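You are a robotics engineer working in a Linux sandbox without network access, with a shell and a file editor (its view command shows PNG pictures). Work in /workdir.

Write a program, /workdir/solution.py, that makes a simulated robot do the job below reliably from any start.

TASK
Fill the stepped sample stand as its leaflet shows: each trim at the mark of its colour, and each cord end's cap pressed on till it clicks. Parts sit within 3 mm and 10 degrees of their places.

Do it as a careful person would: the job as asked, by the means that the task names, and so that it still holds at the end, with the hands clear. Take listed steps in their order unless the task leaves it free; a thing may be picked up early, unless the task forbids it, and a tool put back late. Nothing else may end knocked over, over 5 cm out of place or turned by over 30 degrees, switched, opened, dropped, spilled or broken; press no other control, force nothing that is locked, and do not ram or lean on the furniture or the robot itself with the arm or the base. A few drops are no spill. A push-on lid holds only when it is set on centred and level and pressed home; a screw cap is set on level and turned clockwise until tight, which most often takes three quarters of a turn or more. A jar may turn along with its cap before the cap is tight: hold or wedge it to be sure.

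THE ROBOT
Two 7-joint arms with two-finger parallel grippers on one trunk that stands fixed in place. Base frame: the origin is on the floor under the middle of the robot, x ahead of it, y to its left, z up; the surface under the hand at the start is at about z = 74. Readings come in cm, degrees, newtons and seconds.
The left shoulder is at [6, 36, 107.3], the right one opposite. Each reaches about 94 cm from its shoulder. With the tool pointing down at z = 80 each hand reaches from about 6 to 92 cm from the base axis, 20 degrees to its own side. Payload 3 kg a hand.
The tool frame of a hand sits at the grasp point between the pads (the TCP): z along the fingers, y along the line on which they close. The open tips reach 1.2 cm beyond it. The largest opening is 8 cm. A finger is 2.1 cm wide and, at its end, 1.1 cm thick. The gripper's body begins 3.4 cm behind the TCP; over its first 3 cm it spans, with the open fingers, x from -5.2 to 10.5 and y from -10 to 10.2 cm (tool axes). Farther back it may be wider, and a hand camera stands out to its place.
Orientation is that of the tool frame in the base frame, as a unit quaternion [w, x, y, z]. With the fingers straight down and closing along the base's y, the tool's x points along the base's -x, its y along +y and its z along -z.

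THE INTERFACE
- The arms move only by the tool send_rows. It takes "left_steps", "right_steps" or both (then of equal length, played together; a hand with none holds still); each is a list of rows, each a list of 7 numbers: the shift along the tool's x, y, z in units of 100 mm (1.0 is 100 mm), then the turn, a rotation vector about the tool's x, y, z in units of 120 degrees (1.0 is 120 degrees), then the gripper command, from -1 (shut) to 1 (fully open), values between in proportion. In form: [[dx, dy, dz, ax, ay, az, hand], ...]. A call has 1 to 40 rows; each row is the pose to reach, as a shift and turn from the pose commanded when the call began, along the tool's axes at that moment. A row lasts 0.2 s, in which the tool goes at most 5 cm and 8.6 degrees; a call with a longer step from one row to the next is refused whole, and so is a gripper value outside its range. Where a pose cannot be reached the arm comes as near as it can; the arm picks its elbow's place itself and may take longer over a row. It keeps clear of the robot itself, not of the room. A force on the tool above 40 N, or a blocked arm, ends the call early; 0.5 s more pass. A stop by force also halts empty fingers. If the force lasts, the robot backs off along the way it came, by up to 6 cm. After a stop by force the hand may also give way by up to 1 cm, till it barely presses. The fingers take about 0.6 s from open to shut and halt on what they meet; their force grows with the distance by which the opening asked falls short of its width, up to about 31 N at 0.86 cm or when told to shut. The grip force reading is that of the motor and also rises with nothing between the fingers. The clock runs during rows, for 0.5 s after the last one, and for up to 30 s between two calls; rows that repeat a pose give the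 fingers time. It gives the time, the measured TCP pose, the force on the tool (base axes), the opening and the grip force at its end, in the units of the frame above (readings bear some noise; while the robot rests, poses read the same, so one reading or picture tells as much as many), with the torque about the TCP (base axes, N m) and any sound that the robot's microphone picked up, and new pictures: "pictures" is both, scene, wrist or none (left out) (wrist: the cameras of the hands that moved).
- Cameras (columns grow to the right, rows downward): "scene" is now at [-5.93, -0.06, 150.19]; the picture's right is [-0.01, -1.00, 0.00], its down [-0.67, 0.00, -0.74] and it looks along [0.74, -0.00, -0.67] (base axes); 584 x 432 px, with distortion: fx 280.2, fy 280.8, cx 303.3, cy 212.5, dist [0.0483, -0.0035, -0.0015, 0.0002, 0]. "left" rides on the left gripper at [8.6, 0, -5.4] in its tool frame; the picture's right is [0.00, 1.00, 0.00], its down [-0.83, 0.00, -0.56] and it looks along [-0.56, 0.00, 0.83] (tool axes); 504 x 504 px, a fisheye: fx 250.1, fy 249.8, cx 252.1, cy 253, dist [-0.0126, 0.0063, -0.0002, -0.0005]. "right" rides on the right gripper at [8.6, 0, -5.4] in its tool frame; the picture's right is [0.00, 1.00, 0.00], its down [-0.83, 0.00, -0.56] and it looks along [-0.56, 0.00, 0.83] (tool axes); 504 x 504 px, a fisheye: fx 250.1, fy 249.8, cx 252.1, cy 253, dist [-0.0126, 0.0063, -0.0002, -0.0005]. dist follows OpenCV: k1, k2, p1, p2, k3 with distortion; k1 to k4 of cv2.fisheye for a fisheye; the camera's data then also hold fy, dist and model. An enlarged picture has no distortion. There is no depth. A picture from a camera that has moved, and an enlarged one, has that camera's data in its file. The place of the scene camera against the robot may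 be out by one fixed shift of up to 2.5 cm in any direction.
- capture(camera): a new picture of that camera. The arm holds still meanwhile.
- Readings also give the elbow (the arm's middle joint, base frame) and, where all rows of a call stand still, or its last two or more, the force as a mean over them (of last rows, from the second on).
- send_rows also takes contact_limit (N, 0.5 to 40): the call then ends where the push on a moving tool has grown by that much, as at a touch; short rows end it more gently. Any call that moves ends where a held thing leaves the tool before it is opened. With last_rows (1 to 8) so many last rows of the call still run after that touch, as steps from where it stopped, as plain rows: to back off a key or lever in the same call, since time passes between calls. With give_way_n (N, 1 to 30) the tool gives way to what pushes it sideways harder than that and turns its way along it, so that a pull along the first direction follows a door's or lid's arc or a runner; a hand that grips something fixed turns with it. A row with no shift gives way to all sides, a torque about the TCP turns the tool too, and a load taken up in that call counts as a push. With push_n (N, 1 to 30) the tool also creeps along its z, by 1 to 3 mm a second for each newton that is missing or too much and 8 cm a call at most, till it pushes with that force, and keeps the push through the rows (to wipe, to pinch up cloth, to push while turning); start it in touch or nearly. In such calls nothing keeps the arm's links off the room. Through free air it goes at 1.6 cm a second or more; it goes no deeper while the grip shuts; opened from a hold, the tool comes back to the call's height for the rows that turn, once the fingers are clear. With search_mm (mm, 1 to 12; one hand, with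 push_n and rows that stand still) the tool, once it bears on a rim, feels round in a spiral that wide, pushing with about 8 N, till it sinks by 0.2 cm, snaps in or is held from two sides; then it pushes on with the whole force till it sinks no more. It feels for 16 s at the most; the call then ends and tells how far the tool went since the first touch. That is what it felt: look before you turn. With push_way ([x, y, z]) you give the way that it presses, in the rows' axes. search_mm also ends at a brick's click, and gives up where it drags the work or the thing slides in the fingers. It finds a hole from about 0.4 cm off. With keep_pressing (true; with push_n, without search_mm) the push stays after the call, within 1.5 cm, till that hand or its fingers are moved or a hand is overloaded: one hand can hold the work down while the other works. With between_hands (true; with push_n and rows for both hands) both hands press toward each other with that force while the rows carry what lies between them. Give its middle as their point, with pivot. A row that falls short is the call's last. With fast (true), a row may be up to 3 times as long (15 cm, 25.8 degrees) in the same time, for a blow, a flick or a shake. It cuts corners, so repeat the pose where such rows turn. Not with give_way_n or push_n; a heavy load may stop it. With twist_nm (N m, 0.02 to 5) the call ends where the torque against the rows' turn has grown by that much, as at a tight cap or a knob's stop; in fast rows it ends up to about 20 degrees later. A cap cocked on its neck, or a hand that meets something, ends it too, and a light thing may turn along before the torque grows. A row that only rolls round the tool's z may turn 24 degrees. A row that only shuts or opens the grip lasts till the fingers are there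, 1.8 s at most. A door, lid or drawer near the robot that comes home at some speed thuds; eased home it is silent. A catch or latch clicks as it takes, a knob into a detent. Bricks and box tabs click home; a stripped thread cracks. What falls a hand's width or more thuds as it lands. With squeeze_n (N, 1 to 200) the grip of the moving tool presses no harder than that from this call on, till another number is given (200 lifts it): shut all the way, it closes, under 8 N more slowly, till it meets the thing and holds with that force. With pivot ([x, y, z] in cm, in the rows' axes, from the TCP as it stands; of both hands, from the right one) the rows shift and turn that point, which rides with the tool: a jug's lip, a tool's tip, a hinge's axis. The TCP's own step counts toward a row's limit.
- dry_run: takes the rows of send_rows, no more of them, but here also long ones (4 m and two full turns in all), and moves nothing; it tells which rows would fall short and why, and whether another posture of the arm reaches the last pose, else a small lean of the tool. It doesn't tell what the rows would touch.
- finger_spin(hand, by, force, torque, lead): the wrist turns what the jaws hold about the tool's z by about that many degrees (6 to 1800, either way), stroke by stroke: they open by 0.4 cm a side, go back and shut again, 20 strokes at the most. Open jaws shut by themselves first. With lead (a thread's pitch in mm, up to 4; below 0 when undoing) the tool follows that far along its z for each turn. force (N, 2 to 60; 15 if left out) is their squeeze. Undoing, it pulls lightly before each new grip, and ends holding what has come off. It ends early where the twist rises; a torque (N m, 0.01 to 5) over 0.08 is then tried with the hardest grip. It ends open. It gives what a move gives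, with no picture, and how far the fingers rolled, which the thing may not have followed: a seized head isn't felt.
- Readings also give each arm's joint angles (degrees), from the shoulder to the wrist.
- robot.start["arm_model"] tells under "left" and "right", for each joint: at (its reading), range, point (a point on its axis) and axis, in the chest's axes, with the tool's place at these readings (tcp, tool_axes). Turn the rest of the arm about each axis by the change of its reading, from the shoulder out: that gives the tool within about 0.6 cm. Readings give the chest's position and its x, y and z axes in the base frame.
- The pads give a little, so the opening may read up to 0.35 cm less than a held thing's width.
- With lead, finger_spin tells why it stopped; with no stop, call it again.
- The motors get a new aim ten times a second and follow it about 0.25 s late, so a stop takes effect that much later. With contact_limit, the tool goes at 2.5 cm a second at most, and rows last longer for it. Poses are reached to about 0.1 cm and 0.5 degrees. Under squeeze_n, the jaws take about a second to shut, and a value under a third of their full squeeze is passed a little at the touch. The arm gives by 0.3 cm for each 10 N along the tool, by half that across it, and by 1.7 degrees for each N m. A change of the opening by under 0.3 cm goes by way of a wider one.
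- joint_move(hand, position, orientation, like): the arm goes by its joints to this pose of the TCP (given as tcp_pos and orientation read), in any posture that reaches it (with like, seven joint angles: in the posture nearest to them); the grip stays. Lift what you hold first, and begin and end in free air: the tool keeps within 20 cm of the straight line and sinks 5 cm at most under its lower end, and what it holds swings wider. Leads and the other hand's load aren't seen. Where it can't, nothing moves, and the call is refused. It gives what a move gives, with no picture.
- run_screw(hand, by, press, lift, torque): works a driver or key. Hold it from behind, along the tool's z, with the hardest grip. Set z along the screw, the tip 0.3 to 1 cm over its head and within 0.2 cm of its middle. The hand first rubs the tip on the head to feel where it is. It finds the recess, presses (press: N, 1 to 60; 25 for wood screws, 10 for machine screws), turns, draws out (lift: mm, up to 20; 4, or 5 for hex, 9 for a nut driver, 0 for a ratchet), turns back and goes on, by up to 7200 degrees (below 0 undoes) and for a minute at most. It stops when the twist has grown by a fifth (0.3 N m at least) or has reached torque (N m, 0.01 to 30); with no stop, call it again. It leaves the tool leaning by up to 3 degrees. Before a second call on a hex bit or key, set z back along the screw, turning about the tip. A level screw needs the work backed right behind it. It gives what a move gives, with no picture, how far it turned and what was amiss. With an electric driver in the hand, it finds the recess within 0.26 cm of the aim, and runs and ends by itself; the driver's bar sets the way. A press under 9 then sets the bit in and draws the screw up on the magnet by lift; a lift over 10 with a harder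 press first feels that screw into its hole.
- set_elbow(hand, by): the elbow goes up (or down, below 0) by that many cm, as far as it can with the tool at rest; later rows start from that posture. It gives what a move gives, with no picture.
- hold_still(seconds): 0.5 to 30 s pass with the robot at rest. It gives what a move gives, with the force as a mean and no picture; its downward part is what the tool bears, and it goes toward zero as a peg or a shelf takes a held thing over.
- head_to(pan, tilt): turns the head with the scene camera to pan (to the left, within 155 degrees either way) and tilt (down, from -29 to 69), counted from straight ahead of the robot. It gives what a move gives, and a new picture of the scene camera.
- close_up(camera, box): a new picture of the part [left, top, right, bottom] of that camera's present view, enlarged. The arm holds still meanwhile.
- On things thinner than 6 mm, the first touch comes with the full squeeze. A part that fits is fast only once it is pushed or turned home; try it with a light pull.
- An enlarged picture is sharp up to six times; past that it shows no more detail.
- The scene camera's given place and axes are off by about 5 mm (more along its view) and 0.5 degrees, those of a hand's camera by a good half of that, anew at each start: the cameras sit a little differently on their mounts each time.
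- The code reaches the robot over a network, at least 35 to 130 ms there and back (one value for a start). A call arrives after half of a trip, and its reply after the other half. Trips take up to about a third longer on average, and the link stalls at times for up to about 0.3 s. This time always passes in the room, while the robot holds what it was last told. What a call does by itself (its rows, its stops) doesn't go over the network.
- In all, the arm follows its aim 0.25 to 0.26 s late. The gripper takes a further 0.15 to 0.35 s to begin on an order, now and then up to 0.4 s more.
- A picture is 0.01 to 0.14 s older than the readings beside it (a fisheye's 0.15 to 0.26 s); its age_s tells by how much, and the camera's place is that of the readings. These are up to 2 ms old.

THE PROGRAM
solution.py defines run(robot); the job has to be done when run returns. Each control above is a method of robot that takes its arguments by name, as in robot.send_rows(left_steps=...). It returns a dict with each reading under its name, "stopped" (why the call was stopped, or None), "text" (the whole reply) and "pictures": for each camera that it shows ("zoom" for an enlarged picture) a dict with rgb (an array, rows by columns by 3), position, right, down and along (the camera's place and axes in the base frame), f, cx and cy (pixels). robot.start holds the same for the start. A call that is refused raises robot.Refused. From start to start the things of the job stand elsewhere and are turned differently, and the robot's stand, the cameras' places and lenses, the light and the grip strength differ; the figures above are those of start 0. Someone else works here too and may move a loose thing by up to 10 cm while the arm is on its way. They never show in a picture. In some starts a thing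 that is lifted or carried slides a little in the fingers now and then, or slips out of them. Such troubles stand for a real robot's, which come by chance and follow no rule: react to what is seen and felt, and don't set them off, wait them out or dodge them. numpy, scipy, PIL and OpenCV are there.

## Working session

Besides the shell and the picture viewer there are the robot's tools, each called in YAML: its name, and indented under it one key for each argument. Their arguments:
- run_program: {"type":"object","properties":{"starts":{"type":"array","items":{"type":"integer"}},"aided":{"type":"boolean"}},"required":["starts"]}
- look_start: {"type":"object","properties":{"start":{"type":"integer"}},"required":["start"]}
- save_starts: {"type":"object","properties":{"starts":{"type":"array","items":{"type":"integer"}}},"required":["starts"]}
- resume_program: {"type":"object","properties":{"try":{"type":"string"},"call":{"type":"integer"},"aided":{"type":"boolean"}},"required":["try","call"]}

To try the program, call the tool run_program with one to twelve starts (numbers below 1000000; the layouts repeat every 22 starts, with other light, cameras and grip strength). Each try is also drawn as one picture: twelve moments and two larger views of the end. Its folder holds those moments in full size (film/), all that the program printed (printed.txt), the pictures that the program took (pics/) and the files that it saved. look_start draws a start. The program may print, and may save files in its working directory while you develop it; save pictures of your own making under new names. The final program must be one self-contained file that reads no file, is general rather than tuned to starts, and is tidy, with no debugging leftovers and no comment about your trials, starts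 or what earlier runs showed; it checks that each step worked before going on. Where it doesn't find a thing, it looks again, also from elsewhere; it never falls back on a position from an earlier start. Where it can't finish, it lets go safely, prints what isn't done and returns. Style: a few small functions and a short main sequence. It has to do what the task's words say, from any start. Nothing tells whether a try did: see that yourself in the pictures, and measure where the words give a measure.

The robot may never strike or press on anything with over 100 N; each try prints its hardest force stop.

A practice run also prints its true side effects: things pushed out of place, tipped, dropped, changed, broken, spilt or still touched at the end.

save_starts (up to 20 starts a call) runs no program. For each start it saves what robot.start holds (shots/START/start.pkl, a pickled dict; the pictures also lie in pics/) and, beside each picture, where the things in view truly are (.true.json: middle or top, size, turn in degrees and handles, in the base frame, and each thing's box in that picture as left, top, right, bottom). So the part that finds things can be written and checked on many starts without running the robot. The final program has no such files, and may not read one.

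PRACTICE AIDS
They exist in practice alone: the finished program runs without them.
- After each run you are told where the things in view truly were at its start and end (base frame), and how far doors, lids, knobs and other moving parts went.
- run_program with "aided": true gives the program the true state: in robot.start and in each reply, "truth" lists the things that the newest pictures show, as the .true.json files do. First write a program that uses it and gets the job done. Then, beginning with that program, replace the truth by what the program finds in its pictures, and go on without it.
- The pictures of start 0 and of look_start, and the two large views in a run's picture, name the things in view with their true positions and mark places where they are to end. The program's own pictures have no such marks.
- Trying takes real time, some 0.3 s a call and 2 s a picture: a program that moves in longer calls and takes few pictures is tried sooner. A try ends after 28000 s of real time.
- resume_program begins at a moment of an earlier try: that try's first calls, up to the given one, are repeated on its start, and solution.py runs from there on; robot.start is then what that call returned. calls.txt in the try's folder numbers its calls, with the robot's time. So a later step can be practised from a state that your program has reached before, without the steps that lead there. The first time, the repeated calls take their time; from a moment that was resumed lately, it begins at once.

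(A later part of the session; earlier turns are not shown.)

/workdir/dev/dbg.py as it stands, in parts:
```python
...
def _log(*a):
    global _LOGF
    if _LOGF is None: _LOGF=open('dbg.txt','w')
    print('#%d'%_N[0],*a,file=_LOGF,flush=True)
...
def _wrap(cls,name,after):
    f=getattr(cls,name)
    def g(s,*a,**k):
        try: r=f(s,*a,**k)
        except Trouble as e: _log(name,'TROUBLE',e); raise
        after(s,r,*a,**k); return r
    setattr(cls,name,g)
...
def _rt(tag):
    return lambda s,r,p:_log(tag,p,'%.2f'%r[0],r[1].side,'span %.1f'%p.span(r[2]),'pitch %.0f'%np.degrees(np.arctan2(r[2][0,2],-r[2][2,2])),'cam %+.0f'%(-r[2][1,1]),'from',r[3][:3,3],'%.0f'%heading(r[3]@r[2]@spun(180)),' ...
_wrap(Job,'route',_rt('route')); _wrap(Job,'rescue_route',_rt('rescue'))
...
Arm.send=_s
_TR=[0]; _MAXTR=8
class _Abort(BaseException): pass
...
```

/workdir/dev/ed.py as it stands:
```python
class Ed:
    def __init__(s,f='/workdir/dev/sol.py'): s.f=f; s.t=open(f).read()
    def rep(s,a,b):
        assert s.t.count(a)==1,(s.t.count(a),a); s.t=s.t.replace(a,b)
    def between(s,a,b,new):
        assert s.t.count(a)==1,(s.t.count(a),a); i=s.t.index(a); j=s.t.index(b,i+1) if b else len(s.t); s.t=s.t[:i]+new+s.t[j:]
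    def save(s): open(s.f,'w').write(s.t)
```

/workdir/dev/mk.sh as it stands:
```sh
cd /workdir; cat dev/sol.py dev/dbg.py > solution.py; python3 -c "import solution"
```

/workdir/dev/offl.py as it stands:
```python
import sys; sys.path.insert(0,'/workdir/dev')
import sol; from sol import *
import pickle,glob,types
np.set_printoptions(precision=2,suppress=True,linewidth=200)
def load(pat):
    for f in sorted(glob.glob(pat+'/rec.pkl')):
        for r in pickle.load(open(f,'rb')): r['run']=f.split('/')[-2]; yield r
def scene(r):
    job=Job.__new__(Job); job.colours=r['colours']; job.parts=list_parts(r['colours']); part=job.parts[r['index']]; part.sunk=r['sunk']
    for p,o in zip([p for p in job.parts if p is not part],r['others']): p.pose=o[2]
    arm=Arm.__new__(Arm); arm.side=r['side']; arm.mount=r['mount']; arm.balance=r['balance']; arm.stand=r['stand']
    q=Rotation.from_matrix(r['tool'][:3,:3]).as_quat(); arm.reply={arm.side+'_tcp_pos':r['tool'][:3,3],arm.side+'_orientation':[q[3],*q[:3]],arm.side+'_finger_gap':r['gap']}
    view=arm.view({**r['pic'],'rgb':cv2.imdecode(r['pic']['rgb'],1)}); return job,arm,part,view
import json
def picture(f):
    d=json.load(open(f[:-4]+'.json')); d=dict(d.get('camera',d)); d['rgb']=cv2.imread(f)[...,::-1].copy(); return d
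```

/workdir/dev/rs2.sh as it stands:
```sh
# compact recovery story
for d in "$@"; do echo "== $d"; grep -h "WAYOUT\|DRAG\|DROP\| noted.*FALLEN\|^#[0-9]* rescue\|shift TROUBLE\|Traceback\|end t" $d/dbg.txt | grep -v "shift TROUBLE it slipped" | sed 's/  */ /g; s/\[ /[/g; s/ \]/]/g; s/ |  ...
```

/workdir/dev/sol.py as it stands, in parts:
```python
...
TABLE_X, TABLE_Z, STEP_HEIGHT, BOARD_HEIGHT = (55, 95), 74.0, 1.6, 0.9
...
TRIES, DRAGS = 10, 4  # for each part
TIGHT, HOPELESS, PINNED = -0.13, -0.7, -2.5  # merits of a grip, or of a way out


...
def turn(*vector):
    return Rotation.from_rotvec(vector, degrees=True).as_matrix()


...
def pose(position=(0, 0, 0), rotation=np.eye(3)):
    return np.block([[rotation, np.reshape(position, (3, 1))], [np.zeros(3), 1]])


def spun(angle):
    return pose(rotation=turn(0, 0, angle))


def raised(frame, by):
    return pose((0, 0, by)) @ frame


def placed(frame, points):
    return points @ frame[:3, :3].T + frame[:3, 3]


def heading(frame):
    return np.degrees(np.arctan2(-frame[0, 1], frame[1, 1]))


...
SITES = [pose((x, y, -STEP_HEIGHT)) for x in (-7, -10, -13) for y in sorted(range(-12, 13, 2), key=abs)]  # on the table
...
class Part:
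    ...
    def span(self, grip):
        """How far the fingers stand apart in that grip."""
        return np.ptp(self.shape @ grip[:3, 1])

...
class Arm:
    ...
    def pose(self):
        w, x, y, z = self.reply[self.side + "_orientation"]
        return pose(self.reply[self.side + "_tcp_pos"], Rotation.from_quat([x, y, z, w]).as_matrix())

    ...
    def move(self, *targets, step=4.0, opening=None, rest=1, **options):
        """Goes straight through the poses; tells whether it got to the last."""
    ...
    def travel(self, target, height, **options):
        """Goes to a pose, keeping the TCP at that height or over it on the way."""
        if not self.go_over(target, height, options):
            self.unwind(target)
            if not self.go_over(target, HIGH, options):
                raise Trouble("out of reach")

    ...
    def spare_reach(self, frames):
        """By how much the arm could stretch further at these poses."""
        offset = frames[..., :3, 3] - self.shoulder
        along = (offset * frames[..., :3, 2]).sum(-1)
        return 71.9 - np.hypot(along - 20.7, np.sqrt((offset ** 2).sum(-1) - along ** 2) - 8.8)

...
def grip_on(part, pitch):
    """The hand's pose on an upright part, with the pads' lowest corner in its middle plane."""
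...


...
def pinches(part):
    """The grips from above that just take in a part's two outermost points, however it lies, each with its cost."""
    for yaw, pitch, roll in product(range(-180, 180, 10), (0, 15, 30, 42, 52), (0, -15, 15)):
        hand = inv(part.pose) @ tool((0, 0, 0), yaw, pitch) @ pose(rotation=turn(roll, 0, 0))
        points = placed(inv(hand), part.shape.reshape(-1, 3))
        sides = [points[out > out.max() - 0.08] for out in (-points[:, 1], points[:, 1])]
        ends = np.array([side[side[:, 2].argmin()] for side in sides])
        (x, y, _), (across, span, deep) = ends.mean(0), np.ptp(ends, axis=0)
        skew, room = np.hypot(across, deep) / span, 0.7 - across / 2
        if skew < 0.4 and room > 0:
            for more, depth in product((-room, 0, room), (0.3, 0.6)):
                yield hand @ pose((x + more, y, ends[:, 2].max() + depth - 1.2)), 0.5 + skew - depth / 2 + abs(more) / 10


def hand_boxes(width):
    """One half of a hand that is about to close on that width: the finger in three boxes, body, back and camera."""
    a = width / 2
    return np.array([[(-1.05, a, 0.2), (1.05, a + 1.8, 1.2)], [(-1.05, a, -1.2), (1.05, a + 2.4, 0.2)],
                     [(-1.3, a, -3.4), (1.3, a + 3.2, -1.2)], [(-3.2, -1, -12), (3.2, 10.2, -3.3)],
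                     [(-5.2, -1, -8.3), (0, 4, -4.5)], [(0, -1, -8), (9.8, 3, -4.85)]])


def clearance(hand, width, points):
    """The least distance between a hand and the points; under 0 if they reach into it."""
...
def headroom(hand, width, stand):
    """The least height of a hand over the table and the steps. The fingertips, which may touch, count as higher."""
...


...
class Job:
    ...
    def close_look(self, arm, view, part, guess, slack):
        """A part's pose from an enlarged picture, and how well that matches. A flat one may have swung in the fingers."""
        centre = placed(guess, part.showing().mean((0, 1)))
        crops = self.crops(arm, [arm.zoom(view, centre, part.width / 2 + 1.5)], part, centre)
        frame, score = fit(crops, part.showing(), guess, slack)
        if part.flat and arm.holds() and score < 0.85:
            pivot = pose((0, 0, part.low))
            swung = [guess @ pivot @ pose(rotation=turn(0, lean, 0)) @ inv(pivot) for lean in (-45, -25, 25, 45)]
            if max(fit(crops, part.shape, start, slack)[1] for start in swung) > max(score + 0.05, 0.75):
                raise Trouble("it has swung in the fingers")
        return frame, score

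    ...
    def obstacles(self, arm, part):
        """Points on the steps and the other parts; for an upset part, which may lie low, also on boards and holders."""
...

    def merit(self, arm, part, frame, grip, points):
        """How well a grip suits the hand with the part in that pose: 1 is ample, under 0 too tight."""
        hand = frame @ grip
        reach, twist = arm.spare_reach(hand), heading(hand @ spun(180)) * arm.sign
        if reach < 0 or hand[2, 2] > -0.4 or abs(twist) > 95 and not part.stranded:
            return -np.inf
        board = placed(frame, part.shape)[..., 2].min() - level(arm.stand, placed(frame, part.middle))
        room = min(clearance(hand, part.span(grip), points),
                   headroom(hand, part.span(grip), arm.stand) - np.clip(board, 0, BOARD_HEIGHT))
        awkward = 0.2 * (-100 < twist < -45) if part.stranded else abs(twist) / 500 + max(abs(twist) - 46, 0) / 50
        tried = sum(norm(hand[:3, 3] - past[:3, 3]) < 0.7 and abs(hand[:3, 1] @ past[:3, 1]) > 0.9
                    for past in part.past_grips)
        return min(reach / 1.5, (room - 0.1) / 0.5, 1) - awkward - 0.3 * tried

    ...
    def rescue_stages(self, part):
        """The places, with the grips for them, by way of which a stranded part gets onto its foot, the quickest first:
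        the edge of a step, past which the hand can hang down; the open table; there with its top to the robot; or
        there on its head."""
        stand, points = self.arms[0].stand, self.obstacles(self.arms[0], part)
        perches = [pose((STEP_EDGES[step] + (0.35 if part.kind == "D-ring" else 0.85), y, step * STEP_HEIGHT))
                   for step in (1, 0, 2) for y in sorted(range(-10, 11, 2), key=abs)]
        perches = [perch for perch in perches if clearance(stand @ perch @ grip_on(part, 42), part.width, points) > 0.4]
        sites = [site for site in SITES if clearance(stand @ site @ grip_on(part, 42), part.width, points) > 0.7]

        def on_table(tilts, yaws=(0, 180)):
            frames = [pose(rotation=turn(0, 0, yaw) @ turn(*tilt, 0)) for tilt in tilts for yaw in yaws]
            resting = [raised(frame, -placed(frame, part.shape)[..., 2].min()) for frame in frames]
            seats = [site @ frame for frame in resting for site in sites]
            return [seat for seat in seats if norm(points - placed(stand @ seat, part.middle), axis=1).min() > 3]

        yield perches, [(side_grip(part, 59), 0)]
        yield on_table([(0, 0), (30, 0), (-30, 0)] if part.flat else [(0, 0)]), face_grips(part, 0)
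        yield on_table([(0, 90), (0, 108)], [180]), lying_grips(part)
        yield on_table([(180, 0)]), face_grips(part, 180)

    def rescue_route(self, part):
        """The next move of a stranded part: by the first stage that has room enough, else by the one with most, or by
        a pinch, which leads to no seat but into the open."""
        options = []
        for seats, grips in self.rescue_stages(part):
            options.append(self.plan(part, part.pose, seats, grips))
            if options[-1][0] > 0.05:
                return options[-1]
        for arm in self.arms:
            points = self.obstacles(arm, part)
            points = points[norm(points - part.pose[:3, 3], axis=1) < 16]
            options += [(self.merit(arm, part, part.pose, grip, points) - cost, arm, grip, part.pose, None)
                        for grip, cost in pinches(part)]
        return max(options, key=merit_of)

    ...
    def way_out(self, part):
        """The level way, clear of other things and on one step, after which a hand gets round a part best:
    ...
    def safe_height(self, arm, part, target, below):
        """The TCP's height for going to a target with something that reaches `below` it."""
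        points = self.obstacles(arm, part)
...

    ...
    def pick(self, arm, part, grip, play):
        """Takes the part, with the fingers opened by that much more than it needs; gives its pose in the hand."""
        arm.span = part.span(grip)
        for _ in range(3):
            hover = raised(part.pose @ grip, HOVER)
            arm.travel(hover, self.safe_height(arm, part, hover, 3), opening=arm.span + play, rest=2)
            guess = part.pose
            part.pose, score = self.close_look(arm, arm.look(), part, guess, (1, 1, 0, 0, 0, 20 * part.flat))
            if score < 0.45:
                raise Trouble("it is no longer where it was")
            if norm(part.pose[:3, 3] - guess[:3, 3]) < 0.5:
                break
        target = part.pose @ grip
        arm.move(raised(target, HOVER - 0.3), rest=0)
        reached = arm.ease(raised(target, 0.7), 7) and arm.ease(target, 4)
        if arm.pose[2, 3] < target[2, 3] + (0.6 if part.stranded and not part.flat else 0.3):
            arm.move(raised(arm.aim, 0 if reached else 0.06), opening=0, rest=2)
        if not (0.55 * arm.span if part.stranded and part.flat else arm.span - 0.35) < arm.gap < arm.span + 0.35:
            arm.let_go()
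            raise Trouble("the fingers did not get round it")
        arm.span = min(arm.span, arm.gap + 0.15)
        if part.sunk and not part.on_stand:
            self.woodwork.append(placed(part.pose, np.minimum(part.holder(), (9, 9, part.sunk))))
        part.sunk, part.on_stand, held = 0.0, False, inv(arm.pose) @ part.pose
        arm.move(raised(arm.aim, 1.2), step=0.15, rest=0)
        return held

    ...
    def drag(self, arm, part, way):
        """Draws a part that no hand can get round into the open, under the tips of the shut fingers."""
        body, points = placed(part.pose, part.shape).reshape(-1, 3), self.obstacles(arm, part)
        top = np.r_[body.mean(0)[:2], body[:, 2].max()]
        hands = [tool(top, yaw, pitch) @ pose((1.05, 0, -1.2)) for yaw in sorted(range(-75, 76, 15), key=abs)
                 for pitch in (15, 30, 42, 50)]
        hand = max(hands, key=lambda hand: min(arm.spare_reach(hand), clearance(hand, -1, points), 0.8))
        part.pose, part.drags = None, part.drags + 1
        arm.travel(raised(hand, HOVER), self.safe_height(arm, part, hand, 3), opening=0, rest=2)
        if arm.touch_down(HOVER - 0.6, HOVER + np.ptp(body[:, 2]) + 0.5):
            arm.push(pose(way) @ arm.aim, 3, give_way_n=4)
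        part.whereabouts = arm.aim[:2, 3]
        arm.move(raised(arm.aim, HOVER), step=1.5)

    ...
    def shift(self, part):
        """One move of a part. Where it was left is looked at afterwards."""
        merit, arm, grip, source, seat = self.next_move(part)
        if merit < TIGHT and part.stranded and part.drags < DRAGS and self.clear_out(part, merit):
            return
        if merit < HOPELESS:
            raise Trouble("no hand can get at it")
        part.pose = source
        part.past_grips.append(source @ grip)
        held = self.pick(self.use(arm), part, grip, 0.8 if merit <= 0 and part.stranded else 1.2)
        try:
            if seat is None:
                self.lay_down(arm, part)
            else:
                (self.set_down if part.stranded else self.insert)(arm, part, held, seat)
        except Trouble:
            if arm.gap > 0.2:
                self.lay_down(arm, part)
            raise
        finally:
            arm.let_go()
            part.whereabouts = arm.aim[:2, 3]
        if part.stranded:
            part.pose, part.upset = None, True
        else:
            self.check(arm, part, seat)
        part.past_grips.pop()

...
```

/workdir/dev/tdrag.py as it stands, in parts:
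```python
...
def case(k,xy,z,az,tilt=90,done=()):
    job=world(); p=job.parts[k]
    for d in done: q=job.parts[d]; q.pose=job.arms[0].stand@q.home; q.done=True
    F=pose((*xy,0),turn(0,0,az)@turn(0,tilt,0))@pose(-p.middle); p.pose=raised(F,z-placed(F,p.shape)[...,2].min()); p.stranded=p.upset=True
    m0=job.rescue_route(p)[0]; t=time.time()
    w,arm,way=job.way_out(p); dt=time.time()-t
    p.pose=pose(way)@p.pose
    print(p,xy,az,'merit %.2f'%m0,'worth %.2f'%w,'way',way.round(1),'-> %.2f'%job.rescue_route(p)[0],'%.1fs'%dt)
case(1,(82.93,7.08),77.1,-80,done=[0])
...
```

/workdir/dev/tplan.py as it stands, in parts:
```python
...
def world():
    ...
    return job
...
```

```bash
cd /workdir/dev && cat > tpinch.py <<'E'
from tplan import *
def case(k,c,az,tilt=90,hd=None,done=(),z=None):
    job=world(); p=job.parts[k]
    for d in done: q=job.parts[d]; q.pose=job.arms[0].stand@q.home; q.done=True
    R=turn(0,0,az)@turn(0,tilt,0)
    if hd is not None: R=min((R@turn(0,0,s) for s in range(0,360,2)),key=lambda R:abs((heading(pose(rotation=R))-hd+180)%360-180))
    F=pose((*c[:2],c[2] if z is None else 0),R)@pose(-p.middle); p.pose=F if z is None else raised(F,z-placed(F,p.shape)[...,2].min()); p.stranded=p.upset=True
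    t=time.time(); m,arm,grip,src,seat=job.rescue_route(p); H=src@grip
    print('%-14s'%p,c[:2],'merit %.2f'%m,arm.side,'PINCH' if seat is None else 'stage','yaw %.0f down %.0f span %.1f'%(heading(H@spun(180)),np.degrees(np.arccos(-H[2,2])),p.span(grip)),'%.1fs'%(time.time()-t),end=' ')
    if m<TIGHT: print('way %.2f'%job.way_out(p)[0],end='')
    print()
case(1,(79.17,5.87,76.74),-120,115,-137,done=[0])
case(1,(78.99,6.08,76.63),-120,115,-137,done=[0])
case(1,(82.93,7.08),-80,done=[0],z=77.1)
case(4,(77.0,1.85),178,done=[0,1,2,3],z=75.5)
case(4,(77.0,1.85),100,done=[0,1,2,3],z=75.5)
case(2,(73.05,6.8),163,done=[0,1],z=73.9)
case(8,(87.14,-14.73),28,80,done=range(8),z=73.9)
case(13,(79.0,-3),29,done=range(13),z=75.5)
case(1,(88.5,2.8),-80,done=[0],z=78.7)
print('pins')
case(6,(77.78,-6.1),180,done=range(6),z=75.5)
case(3,(77.22,-6.5),-177,done=range(3),z=75.5)
print('back')
case(2,(90.1,-0.6,79.3),0,92,done=[0,1,3])
case(1,(90.1,6.4,79.3),0,92,done=[0])
case(2,(87.2,-0.6,79.3),180,100,done=[0,1,3])
case(1,(87.14,18.8),0,90,done=range(1),z=73.9)
E
python3 tpinch.py
```

```text
red D-ring     (79.17, 5.87) merit -0.65 left stage yaw 174 down 6 span 3.5 15.1s way -1.28
red D-ring     (78.99, 6.08) merit -0.93 left stage yaw 174 down 6 span 3.5 14.0s way -1.33
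red D-ring     (82.93, 7.08) merit -1.03 left PINCH yaw 50 down 42 span 3.6 13.1s way -0.04
orange slider  (77.0, 1.85) merit -0.83 left stage yaw 178 down 0 span 3.5 18.6s way 0.30
orange slider  (77.0, 1.85) merit -0.05 left PINCH yaw 10 down 15 span 2.9 18.6s 
blue D-ring    (73.05, 6.8) merit -0.21 left PINCH yaw 10 down 42 span 4.4 14.1s way 0.56
blue bell      (87.14, -14.73) merit 0.31 right PINCH yaw 86 down 21 span 3.3 9.9s 
green bead     (79.0, -3) merit -0.53 left PINCH yaw 90 down 15 span 2.7 22.5s way 0.51
red D-ring     (88.5, 2.8) merit -0.67 left stage yaw -50 down 44 span 3.8 11.6s way -1.53
pins
yellow slider  (77.78, -6.1) merit -0.11 left PINCH yaw 0 down 15 span 5.0 16.9s 
green D-ring   (77.22, -6.5) merit -0.47 left PINCH yaw -20 down 15 span 5.2 14.2s way -3.64
back
blue D-ring    (90.1, -0.6) merit -0.90 right PINCH yaw 0 down 52 span 4.2 10.6s way -2.87
red D-ring     (90.1, 6.4) merit 0.03 left stage yaw 0 down 42 span 3.5 12.0s 
blue D-ring    (87.2, -0.6) merit 0.20 right stage yaw 180 down 41 span 4.2 0.2s 
red D-ring     (87.14, 18.8) merit -2.54 left PINCH yaw -106 down 21 span 3.2 12.1s way 0.51
```

```bash
cd /workdir/dev && python3 -c "import sol" && cat > tpinch2.py <<'E'
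from tplan import *
def case(k,c,az,tilt=90,hd=None,done=(),z=None):
    job=world(); p=job.parts[k]
    for d in done: q=job.parts[d]; q.pose=job.arms[0].stand@q.home; q.done=True
    R=turn(0,0,az)@turn(0,tilt,0)
    if hd is not None: R=min((R@turn(0,0,s) for s in range(0,360,2)),key=lambda R:abs((heading(pose(rotation=R))-hd+180)%360-180))
    F=pose((*c[:2],c[2] if z is None else 0),R)@pose(-p.middle); p.pose=F if z is None else raised(F,z-placed(F,p.shape)[...,2].min()); p.stranded=p.upset=True
    B=placed(p.pose,p.shape).reshape(-1,3); print(p,c,'z range',B[:,2].min().round(2),B[:,2].max().round(2))
    L=[]
    for arm in job.arms:
        pts=job.obstacles(arm,p); pts=pts[norm(pts-p.pose[:3,3],axis=1)<16]
        for g,cost in pinches(p):
            H=p.pose@g; r=arm.spare_reach(H)
            if r>0: L.append((min(clearance(H,p.span(g),pts),headroom(H,p.span(g),arm.stand)),clearance(H,p.span(g),pts),cost,r,arm.side,heading(H@spun(180)),np.degrees(np.arccos(-H[2,2])),p.span(g)))
    L.sort(reverse=True)
    for l in L[:3]: print('   room %.2f clear %.2f cost %.2f reach %.1f %s yaw %.0f down %.0f span %.1f'%l)
case(1,(79.17,5.87,76.74),-120,115,-137,done=[0])
case(1,(82.93,7.08),-80,done=[0],z=77.1)
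case(4,(77.0,1.85),178,done=[0,1,2,3],z=75.5)
case(3,(77.22,-6.5),-177,done=range(3),z=75.5)
case(2,(90.1,-0.6,79.3),0,92,done=[0,1,3])
E
python3 tpinch2.py
```

```text
red D-ring (79.17, 5.87, 76.74) z range 75.53 78.44
   room 0.05 clear 0.05 cost 0.70 reach 10.2 left yaw 0 down 42 span 3.6
   room 0.05 clear 0.05 cost 0.70 reach 4.4 right yaw 0 down 42 span 3.6
   room 0.04 clear 0.04 cost 0.57 reach 10.6 left yaw 0 down 52 span 3.6
red D-ring (82.93, 7.08) z range 77.1 77.6
   room -0.14 clear -0.14 cost 0.56 reach 1.4 right yaw 50 down 42 span 3.6
   room -0.14 clear -0.14 cost 0.56 reach 1.0 left yaw 50 down 42 span 3.6
   room -0.16 clear -0.16 cost 0.58 reach 3.0 left yaw 40 down 42 span 3.5
orange slider (77.0, 1.85) z range 75.5 76.0
   room -0.18 clear -0.18 cost 0.39 reach 8.6 right yaw 40 down 42 span 4.5
   room -0.18 clear -0.18 cost 0.39 reach 4.6 left yaw 40 down 42 span 4.5
   room -0.22 clear -0.22 cost 0.45 reach 8.4 right yaw 40 down 42 span 4.5
green D-ring (77.22, -6.5) z range 75.5 76.0
   room 0.11 clear 0.11 cost 0.49 reach 6.1 right yaw -20 down 15 span 5.2
   room 0.11 clear 0.11 cost 0.49 reach 1.9 left yaw -20 down 15 span 5.2
   room 0.08 clear 0.08 cost 0.44 reach 2.2 right yaw -170 down nan span 5.1
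blue D-ring (90.1, -0.6, 79.3) z range 79.0 79.6
   room -0.14 clear -0.14 cost 0.42 reach 0.7 right yaw 0 down 52 span 4.2
   room -0.14 clear -0.14 cost 0.42 reach 0.3 left yaw 0 down 52 span 4.2
   room -0.21 clear -0.21 cost 0.27 reach 0.5 right yaw 0 down 52 span 4.2/workdir/dev/tpinch2.py:14: RuntimeWarning: invalid value encountered in arccos
  if r>0: L.append((min(clearance(H,p.span(g),pts),headroom(H,p.span(g),arm.stand)),clearance(H,p.span(g),pts),cost,r,arm.side,heading(H@spun(180)),np.degrees(np.arccos(-H[2,2])),p.span(g)))
```

```bash
cd /workdir/dev && python3 - <<'E'
from ed import Ed
e=Ed()
e.between('''            for more, depth in product((-room, 0, room), (0.3, 0.6)):''','''

def hand_boxes''','''            for more, depth in product((-room, 0, room), (0.3, 0.6)):
                cost = 0.2 + skew / 2 - depth / 3 + abs(more) / 10
                yield hand @ pose((x + more, y, ends[:, 2].max() + depth - 1.2)), cost
''')
e.rep('''    def merit(self, arm, part, frame, grip, points):
        """How well a grip suits the hand with the part in that pose: 1 is ample, under 0 too tight."""
        hand = frame @ grip
''','''    def merit(self, arm, part, frame, grip, points, play=PLAY):
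        """How well a grip suits the hand with the part in that pose: 1 is ample, under 0 too tight."""
        hand, width = frame @ grip, part.span(grip) + play
''')
e.rep('''        room = min(clearance(hand, part.span(grip), points),
                   headroom(hand, part.span(grip), arm.stand) - np.clip(board, 0, BOARD_HEIGHT))
''','''        room = min(clearance(hand, width, points), headroom(hand, width, arm.stand) - np.clip(board, 0, BOARD_HEIGHT))
''')
e.between('''def hand_boxes(width):''','''                     [(-1.3, a''','''def hand_boxes(width):
    """One half of a hand that is open by that width and about to close: finger (three boxes), body, back and camera."""
    a = width / 2 - 0.6
    return np.array([[(-1.05, a, 0.2), (1.05, a + 1.8, 1.2)], [(-1.05, a, -1.2), (1.05, a + 2.4, 0.2)],
''')
e.rep('''perches = [perch for perch in perches if clearance(stand @ perch @ grip_on(part, 42), part.width, points) > 0.4]''','''perches = [perch for perch in perches if room(perch) > 0.4]''')
e.rep('''sites = [site for site in SITES if clearance(stand @ site @ grip_on(part, 42), part.width, points) > 0.7]''','''sites = [site for site in SITES if room(site) > 0.7]''')
e.rep('''        stand, points = self.arms[0].stand, self.obstacles(self.arms[0], part)
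        perches =''','''        stand, points = self.arms[0].stand, self.obstacles(self.arms[0], part)

        def room(seat):
            return clearance(stand @ seat @ grip_on(part, 42), part.width + PLAY, points)

        perches =''')
e.rep('clearance(hand, -1, points)','clearance(hand, 0.2, points)')
e.rep('''self.merit(arm, part, part.pose, grip, points) - cost, arm, grip, part.pose, None)''','''self.merit(arm, part, part.pose, grip, points, LEAST_PLAY) - cost, arm, grip, part.pose, None)''')
e.rep('''TIGHT, HOPELESS, PINNED = -0.13, -0.7, -2.5  # merits of a grip, or of a way out
''','''PLAY, LEAST_PLAY = 1.2, 0.8  # by how much the open fingers are wider than a part
TIGHT, HOPELESS, PINNED = -0.3, -1.5, -2.5  # merits of a grip, or of a way out
''')
e.rep('''0.8 if merit <= 0 and part.stranded else 1.2)''','''LEAST_PLAY if seat is None or merit < 0 else PLAY)''')
e.rep('''(0.6 if part.stranded and not part.flat else 0.3):''','''(0.6 if part.stranded and (play < PLAY or not part.flat) else 0.3):''')
e.rep('''"""A part's pose from an enlarged picture, and how well that matches. A flat one may have swung in the fingers."""''','''"""A part's pose in an enlarged picture, and how well that matches. A held one must not have swung round."""''')
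e.save()
t=open('dbg.py').read()
t=t.replace("""'to',r[4][:3,3],'up %.1f'%r[4][2,2],'%.0f'%heading(r[4]),'t',_T[0])""","""*(('to',r[4][:3,3],'up %.1f'%r[4][2,2],'%.0f'%heading(r[4])) if r[4] is not None else ('to PINCH yaw %.0f down %.0f'%(heading(r[3]@r[2]@spun(180)),np.degrees(np.arccos(min(1,-(r[3]@r[2])[2,2])))),)),'t',_T[0])""")
t+="_wrap(Job,'lay_down',lambda s,r,arm,p:_log('LAID',p,arm.pose[:3,3],'gap',arm.gap))\n"
open('dbg.py','w').write(t)
E
sed -i 's/"WAYOUT\\|/"LAID\\|WAYOUT\\|/' rs2.sh; awk 'length>120' sol.py; python3 tpinch.py 2>&1 | grep -v Warn; python3 tplan.py | head -6
```

```text
red D-ring     (79.17, 5.87) merit -0.34 left PINCH yaw 0 down 52 span 3.6 13.3s way -1.28
red D-ring     (78.99, 6.08) merit -0.64 left PINCH yaw 0 down 52 span 3.6 13.2s way -1.33
red D-ring     (82.93, 7.08) merit -0.76 left PINCH yaw 40 down 42 span 3.5 12.9s way -0.04
orange slider  (77.0, 1.85) merit -0.61 left PINCH yaw -40 down 42 span 4.5 17.8s way 0.30
orange slider  (77.0, 1.85) merit 0.20 left PINCH yaw 10 down 15 span 2.9 17.6s 
blue D-ring    (73.05, 6.8) merit 0.06 left PINCH yaw 10 down 42 span 4.4 13.7s 
blue bell      (87.14, -14.73) merit 0.67 right PINCH yaw 86 down 21 span 3.3 9.5s 
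green bead     (79.0, -3) merit -0.19 left PINCH yaw 0 down 42 span 2.5 21.9s 
red D-ring     (88.5, 2.8) merit -0.56 left PINCH yaw -40 down 42 span 3.7 10.8s way -1.53
pins
yellow slider  (77.78, -6.1) merit 0.14 left PINCH yaw 0 down 15 span 5.0 16.2s 
green D-ring   (77.22, -6.5) merit -0.08 left PINCH yaw -20 down 15 span 5.2 13.8s 
back
blue D-ring    (90.1, -0.6) merit -0.66 left PINCH yaw 0 down 52 span 4.2 10.0s way -2.87
red D-ring     (90.1, 6.4) merit 0.03 left stage yaw 0 down 42 span 3.5 11.0s 
blue D-ring    (87.2, -0.6) merit 0.20 right stage yaw 180 down 41 span 4.2 0.2s 
red D-ring     (87.14, 18.8) merit -2.04 left PINCH yaw -106 down 21 span 3.2 11.8s way 0.51
route black D-ring 0.95 left p 26 cam +1 yaw 21 to [13.62 11.    3.2 ] 1.00 0.1s
route green D-ring 0.84 left p 48 cam +1 yaw 21 to [ 8.12 -8.4   1.6 ] 1.00 0.2s
route yellow slider 0.45 left p 40 cam +1 yaw 21 to [ 8.12 -8.4   1.6 ] 1.00 0.1s
route red bell 0.91 right p 40 cam +1 yaw 0 to [ 2.23 12.2   0.  ] 1.00 1.7s
route green bead 0.98 right p 24 cam +1 yaw 0 to [ 2.28 -2.6   0.  ] 1.00 2.5s
resc None 0 90 black D-ring 1.00 left p 90 cam +1 yaw 0 to [-7.   12.   -1.35] 0.00 8.7s
```

```bash
cd /workdir && cat > dev/exp9.py <<'E'

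import os
_st=int(os.path.basename(os.getcwd()).split('start')[-1]) if 'start' in os.getcwd() else 0
_rng=np.random.default_rng(_st+int(os.path.basename(os.getcwd())[:3])*100 if 'start' in os.getcwd() else 0)
_MAXTR=24; _lu=Job.line_up
_DROP=[*map(int,_rng.choice(4,2,replace=False)),*map(int,4+_rng.choice(3,2,replace=False))]
def _dl(s,arm,part,held,seat,*a):
    k=s.parts.index(part)
    if k in _DROP and not part.stranded:
        _DROP.remove(k); spot=seat.copy(); spot[:3,3]=(_rng.uniform(1.5,min(seat[0,3]-1,10)),np.clip(seat[1,3]+_rng.uniform(-2,6)*arm.sign,-12,12),_rng.uniform(5.5,7) if seat[2,3]>3 else _rng.uniform(4.8,6.3))
        target=arm.stand@spot@inv(held); arm.travel(target,s.safe_height(arm,part,target,3))
        arm.move(arm.aim@pose(_rng.uniform(-1,1,3)*(.5,1.5,.3),turn(_rng.uniform(-12,12),_rng.choice([-1,1])*_rng.uniform(10,20),_rng.uniform(-20,20))),opening=part.width+1,rest=2)
        arm.move(arm.aim,opening=0,rest=2); _log('DROP',part,arm.pose[:3,3])
    return _lu(s,arm,part,held,seat,*a)
Job.line_up=_dl
_fill=Job.fill; Job.fill=lambda s,kind:_fill(s,kind) if kind in('D-ring','slider') else None
_und=Job.undone; Job.undone=lambda s:[x for x in _und(s) if 'ring' in x or 'slider' in x]
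Job.look_over=lambda s:[setattr(p,'tries',max(p.tries,TRIES-2) if not p.done and p.flat else p.tries) for p in s.parts]
E
cat dev/sol.py dev/dbg.py dev/exp9.py > solution.py; python3 -c "import solution"
```

```text
(no output)
```

run_program:
  starts: [1,5,7,10]

```text
start 1: the program ran to its end; ended at 1009 s after 680 calls; force stops 0; side effects: none; picture: runs/036_start1/film.png
truly, at the start (base frame, cm): d-ring middle [67.9, 31.9, 76.2], turned -103.0 degrees; d-ring middle [79.8, 36.9, 76.3], turned -103.0 degrees; d-ring middle [83.1, 28.3, 76.4], turned -103.0 degrees; d-ring middle [69.7, 39.3, 76.6], turned -103.0 degrees; strap slider middle [78.1, 29.5, 76.3], turned -103.0 degrees; strap slider middle [74.8, 38.1, 76.3], turned -103.0 degrees; strap slider middle [84.9, 35.7, 76.3], turned -103.0 degrees; cord end bell middle [77.6, -31.5, 76.2], turned -83.0 degrees; cord end bell middle [76.3, -21.2, 76.2], turned -83.0 degrees; cord end bell middle [76.9, -26.4, 76.2], turned -83.0 degrees; cord bead middle [62.3, 5.5, 75.1], turned -104.0 degrees; cord bead middle [65.0, 12.2, 75.1], turned -71.0 degrees; cord bead middle [66.9, -4.5, 75.1], turned -93.0 degrees; cord end cap middle [70.6, -27.2, 75.8], turned -83.0 degrees; cord end cap middle [71.2, -32.3, 75.8], turned -83.0 degrees; cord end cap middle [69.9, -22.0, 75.8], turned -83.0 degrees
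truly, at the end (base frame, cm): d-ring middle [88.7, 12.7, 80.1], turned -91.0 degrees; d-ring middle [88.7, 6.3, 80.2], turned -90.0 degrees; d-ring middle [88.6, -0.7, 80.3], turned -90.0 degrees; d-ring middle [88.6, -8.3, 80.5], turned -90.0 degrees; strap slider middle [83.1, 10.7, 78.6], turned 89.0 degrees; strap slider middle [83.2, 2.3, 78.6], turned -91.0 degrees; strap slider middle [83.1, -6.6, 78.6], turned -90.0 degrees; cord end bell middle [77.6, -31.5, 76.2], turned -83.0 degrees; cord end bell middle [76.3, -21.2, 76.2], turned -83.0 degrees; cord end bell middle [76.9, -26.4, 76.2], turned -83.0 degrees; cord bead middle [62.3, 5.5, 75.1], turned -104.0 degrees; cord bead middle [65.0, 12.2, 75.1], turned -71.0 degrees; cord bead middle [66.9, -4.5, 75.1], turned -93.0 degrees; cord end cap middle [70.6, -27.2, 75.8], turned -83.0 degrees; cord end cap middle [71.2, -32.3, 75.8], turned -83.0 degrees; cord end cap middle [69.9, -22.0, 75.8], turned -83.0 degrees
green D-ring: it slipped out
red D-ring: it slipped out
orange slider: it slipped out
yellow slider: it slipped out

start 5: the program ran to its end; ended at 734 s after 551 calls; force stops 0; side effects: none; picture: runs/036_start5/film.png
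truly, at the start (base frame, cm): d-ring middle [69.6, 28.2, 76.2], turned -107.0 degrees; d-ring middle [81.7, 32.5, 76.3], turned -107.0 degrees; d-ring middle [84.5, 23.8, 76.4], turned -107.0 degrees; d-ring middle [71.7, 35.5, 76.6], turned -107.0 degrees; strap slider middle [79.6, 25.3, 76.3], turned -107.0 degrees; strap slider middle [76.7, 34.0, 76.3], turned -107.0 degrees; strap slider middle [86.7, 31.1, 76.3], turned -107.0 degrees; cord end bell middle [71.6, -27.8, 76.2], turned -77.0 degrees; cord end bell middle [69.3, -17.7, 76.2], turned -77.0 degrees; cord end bell middle [70.4, -22.7, 76.2], turned -77.0 degrees; cord bead middle [70.6, -6.4, 75.1], turned -76.0 degrees; cord bead middle [70.3, 15.0, 75.1], turned -64.0 degrees; cord bead middle [69.5, 3.4, 75.1], turned -53.0 degrees; cord end cap middle [64.2, -24.2, 75.8], turned -77.0 degrees; cord end cap middle [65.4, -29.2, 75.8], turned -77.0 degrees; cord end cap middle [63.0, -19.1, 75.8], turned -77.0 degrees
truly, at the end (base frame, cm): d-ring middle [88.7, 12.8, 80.1], turned -90.0 degrees; d-ring middle [88.7, 6.5, 80.2], turned -90.0 degrees; d-ring middle [88.7, -0.5, 80.3], turned -90.0 degrees; d-ring middle [88.7, -8.2, 80.5], turned -90.0 degrees; strap slider middle [83.2, 10.9, 78.6], turned 90.0 degrees; strap slider middle [83.2, 2.5, 78.6], turned -90.0 degrees; strap slider middle [83.2, -6.5, 78.6], turned -90.0 degrees; cord end bell middle [71.6, -27.8, 76.2], turned -77.0 degrees; cord end bell middle [69.3, -17.7, 76.2], turned -77.0 degrees; cord end bell middle [70.4, -22.7, 76.2], turned -77.0 degrees; cord bead middle [70.6, -6.4, 75.1], turned -76.0 degrees; cord bead middle [70.3, 15.0, 75.1], turned -64.0 degrees; cord bead middle [69.5, 3.4, 75.1], turned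 -53.0 degrees; cord end cap middle [64.2, -24.2, 75.8], turned -77.0 degrees; cord end cap middle [65.4, -29.2, 75.8], turned -77.0 degrees; cord end cap middle [63.0, -19.1, 75.8], turned -77.0 degrees
green D-ring: it slipped out
blue D-ring: it slipped out
blue D-ring: stopped in row 8 (right hand): the held thing left the tool; the commanded pose is now the measured one
purple slider: it slipped out
orange slider: it slipped out

start 7: the program ran to its end; ended at 946 s after 621 calls; force stops 0; side effects: none; picture: runs/036_start7/film.png
truly, at the start (base frame, cm): d-ring middle [70.0, 23.6, 76.2], turned -73.0 degrees; d-ring middle [77.7, 33.9, 76.3], turned -73.0 degrees; d-ring middle [84.9, 28.1, 76.4], turned -73.0 degrees; d-ring middle [67.8, 30.9, 76.6], turned -73.0 degrees; strap slider middle [79.9, 26.6, 76.3], turned -73.0 degrees; strap slider middle [72.7, 32.4, 76.3], turned -73.0 degrees; strap slider middle [82.7, 35.4, 76.3], turned -73.0 degrees; cord end bell middle [85.0, -30.2, 76.2], turned -96.0 degrees; cord end bell middle [86.1, -19.8, 76.2], turned -96.0 degrees; cord end bell middle [85.5, -25.0, 76.2], turned -96.0 degrees; cord bead middle [67.7, -4.0, 75.1], turned -118.0 degrees; cord bead middle [68.6, 13.1, 75.1], turned -66.0 degrees; cord bead middle [70.5, 1.5, 75.1], turned -114.0 degrees; cord end cap middle [79.2, -24.3, 75.8], turned -96.0 degrees; cord end cap middle [78.6, -29.5, 75.8], turned -96.0 degrees; cord end cap middle [79.7, -19.1, 75.8], turned -96.0 degrees
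truly, at the end (base frame, cm): d-ring middle [88.7, 12.7, 80.1], turned -91.0 degrees; d-ring middle [88.7, -0.6, 80.3], turned -90.0 degrees; d-ring middle [88.7, -8.2, 80.5], turned -90.0 degrees; strap slider middle [83.2, 10.8, 78.6], turned -90.0 degrees; strap slider middle [83.2, 2.3, 78.6], turned 90.0 degrees; strap slider middle [83.2, -6.7, 78.6], turned -90.0 degrees; cord end bell middle [85.0, -30.2, 76.2], turned -96.0 degrees; cord end bell middle [86.1, -19.8, 76.2], turned -96.0 degrees; cord end bell middle [85.5, -25.0, 76.2], turned -96.0 degrees; cord bead middle [67.7, -4.0, 75.1], turned -118.0 degrees; cord bead middle [68.6, 13.1, 75.1], turned -66.0 degrees; cord bead middle [70.5, 1.5, 75.1], turned -114.0 degrees; cord end cap middle [79.2, -24.3, 75.8], turned -96.0 degrees; cord end cap middle [78.6, -29.5, 75.8], turned -96.0 degrees; cord end cap middle [79.7, -19.1, 75.8], turned -96.0 degrees; trim board middle [76.4, 29.5, 74.8], turned -73.0 degrees
green D-ring: it slipped out
red D-ring: it slipped out
purple slider: it slipped out
yellow slider: it slipped out

start 10: the program ran to its end; ended at 779 s after 518 calls; force stops 0; side effects: none; picture: runs/036_start10/film.png
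truly, at the start (base frame, cm): d-ring middle [67.5, 25.9, 76.2], turned -86.0 degrees; d-ring middle [77.4, 34.2, 76.3], turned -86.0 degrees; d-ring middle [83.1, 26.9, 76.4], turned -86.0 degrees; d-ring middle [67.0, 33.5, 76.6], turned -86.0 degrees; strap slider middle [77.9, 26.6, 76.3], turned -86.0 degrees; strap slider middle [72.2, 33.8, 76.3], turned -86.0 degrees; strap slider middle [82.5, 34.5, 76.3], turned -86.0 degrees; cord end bell middle [78.3, -30.5, 76.2], turned -60.0 degrees; cord end bell middle [73.1, -21.5, 76.2], turned -60.0 degrees; cord end bell middle [75.7, -26.0, 76.2], turned -60.0 degrees; cord bead middle [69.0, -8.0, 75.1], turned -66.0 degrees; cord bead middle [64.6, 11.5, 75.1], turned -117.0 degrees; cord bead middle [69.8, 10.1, 75.1], turned -64.0 degrees; cord end cap middle [70.2, -29.2, 75.8], turned -60.0 degrees; cord end cap middle [72.8, -33.7, 75.8], turned -60.0 degrees; cord end cap middle [67.6, -24.7, 75.8], turned -60.0 degrees
truly, at the end (base frame, cm): d-ring middle [88.7, 12.8, 80.1], turned -90.0 degrees; d-ring middle [88.7, 6.4, 80.2], turned -90.0 degrees; d-ring middle [88.7, -0.7, 80.3], turned -90.0 degrees; d-ring middle [88.7, -8.3, 80.5], turned -90.0 degrees; strap slider middle [83.2, 10.8, 78.6], turned -90.0 degrees; strap slider middle [83.2, 2.4, 78.6], turned 90.0 degrees; strap slider middle [83.2, -6.6, 78.6], turned -90.0 degrees; cord end bell middle [78.3, -30.5, 76.2], turned -60.0 degrees; cord end bell middle [73.1, -21.5, 76.2], turned -60.0 degrees; cord end bell middle [75.7, -26.0, 76.2], turned -60.0 degrees; cord bead middle [69.0, -8.0, 75.1], turned -66.0 degrees; cord bead middle [64.6, 11.5, 75.1], turned -117.0 degrees; cord bead middle [69.8, 10.1, 75.1], turned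 -64.0 degrees; cord end cap middle [70.2, -29.2, 75.8], turned -60.0 degrees; cord end cap middle [72.8, -33.7, 75.8], turned -60.0 degrees; cord end cap middle [67.6, -24.7, 75.8], turned -60.0 degrees
green D-ring: it slipped out
red D-ring: it slipped out
purple slider: it slipped out
yellow slider: it slipped out
```

```bash
cd /workdir && W=100 sh dev/rs2.sh runs/036_* | grep -v "end t\|DROP"; python3 dev/lowstat2.py 'runs/036_*' | tail -1; grep -h "LOWER\|pushed" runs/036_*/dbg.txt | grep -B4 "LOWER" | grep -A1 "pushed" | sed 's/  */ /g' | cut -c1-90 | grep -v "^--" | head -24
```

```text
== runs/036_start1
#123 rescue green D-ring -0.31 right span 5.0 pitch 48 to PINCH yaw -180 down 0
#123 WAYOUT green D-ring -0.74 right from [79.15 -8.13 76.79] way [-2.5 0. 0.]
#144 LAID green D-ring [61.88 -10.19 75.57] gap 4.92
#205 rescue red D-ring -0.05 left span 2.8 pitch 90 to [-13. -4. -1.35] up 0.0 180
#292 rescue red D-ring 0.28 right span 3.5 pitch 59 to [10.8 0. 3.2] up 1.0 0
#358 rescue green D-ring 0.29 right span 5.0 pitch 59 to [10.8 0. 3.2] up 1.0 -0
#550 rescue yellow slider 0.30 left span 5.0 pitch 59 to [5.75 0. 1.6] up 1.0 0
#612 rescue orange slider 0.98 left span 3.5 pitch 59 to [5.75 0. 1.6] up 1.0 0
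== runs/036_start10
#315 rescue purple slider -0.13 right span 4.2 pitch 59 to [5.75 0. 1.6] up 1.0 0
#452 rescue yellow slider 0.37 right span 5.0 pitch 59 to [5.75 0. 1.6] up 1.0 0
== runs/036_start5
#253 !! stopped in row 8 (right hand): the held thing left the tool; the commanded pose is now the m
#352 rescue purple slider 0.44 left span 4.2 pitch 59 to [5.75 0. 1.6] up 1.0 0
#485 rescue orange slider 0.98 left span 3.5 pitch 59 to [5.75 -0. 1.6] up 1.0 -0
== runs/036_start7
#101 rescue green D-ring -0.11 right span 5.0 pitch 44 to PINCH yaw -180 down 0
#122 LAID green D-ring [61.84 5.73 75.55] gap 4.93
#291 rescue green D-ring 0.28 left span 5.0 pitch 59 to [10.8 0. 3.2] up 1.0 -0
#416 rescue purple slider 0.37 right span 4.2 pitch 59 to [5.75 0. 1.6] up 1.0 0
#555 rescue yellow slider 0.21 left span 0.5 pitch 0 to [-10. -0. -1.6] up 1.0 -0
36_1:.... 36_10:.... 36_5:... 36_7:....
#411 pushed 6 [ 0. -0.04 -0.53] F [-7.1 2.2 6.2]
#412 pushed 1 [-0.01 0.01 0.01] F [-0.4 -0.4 0.4]
#412 LOWER purple slider True [ 0.02 0.03 -0.04] F [-0.4 -0.4 0.4] [] [ 21 68 5 56 -27 33 
#612 pushed 6 [ 0.01 -0.01 -0.52] F [5.9 1.2 4.3]
#613 pushed 1 [0.01 0. 0.01] F [4.8 0.7 1.1]
#613 LOWER yellow slider True [ 0.08 -0.06 0.12] F [4.8 0.7 1.1] [] [ 7 66 21 63 -48 33 -1
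```

```bash
cd /workdir && cp dev/sol.py dev/sol_v10.py && sed -i 's/_MAXTR=8$/_MAXTR=20/' dev/dbg.py && grep -n "_MAXTR=" dev/dbg.py && sh dev/mk.sh
```

```text
100:_TR=[0]; _MAXTR=20
```

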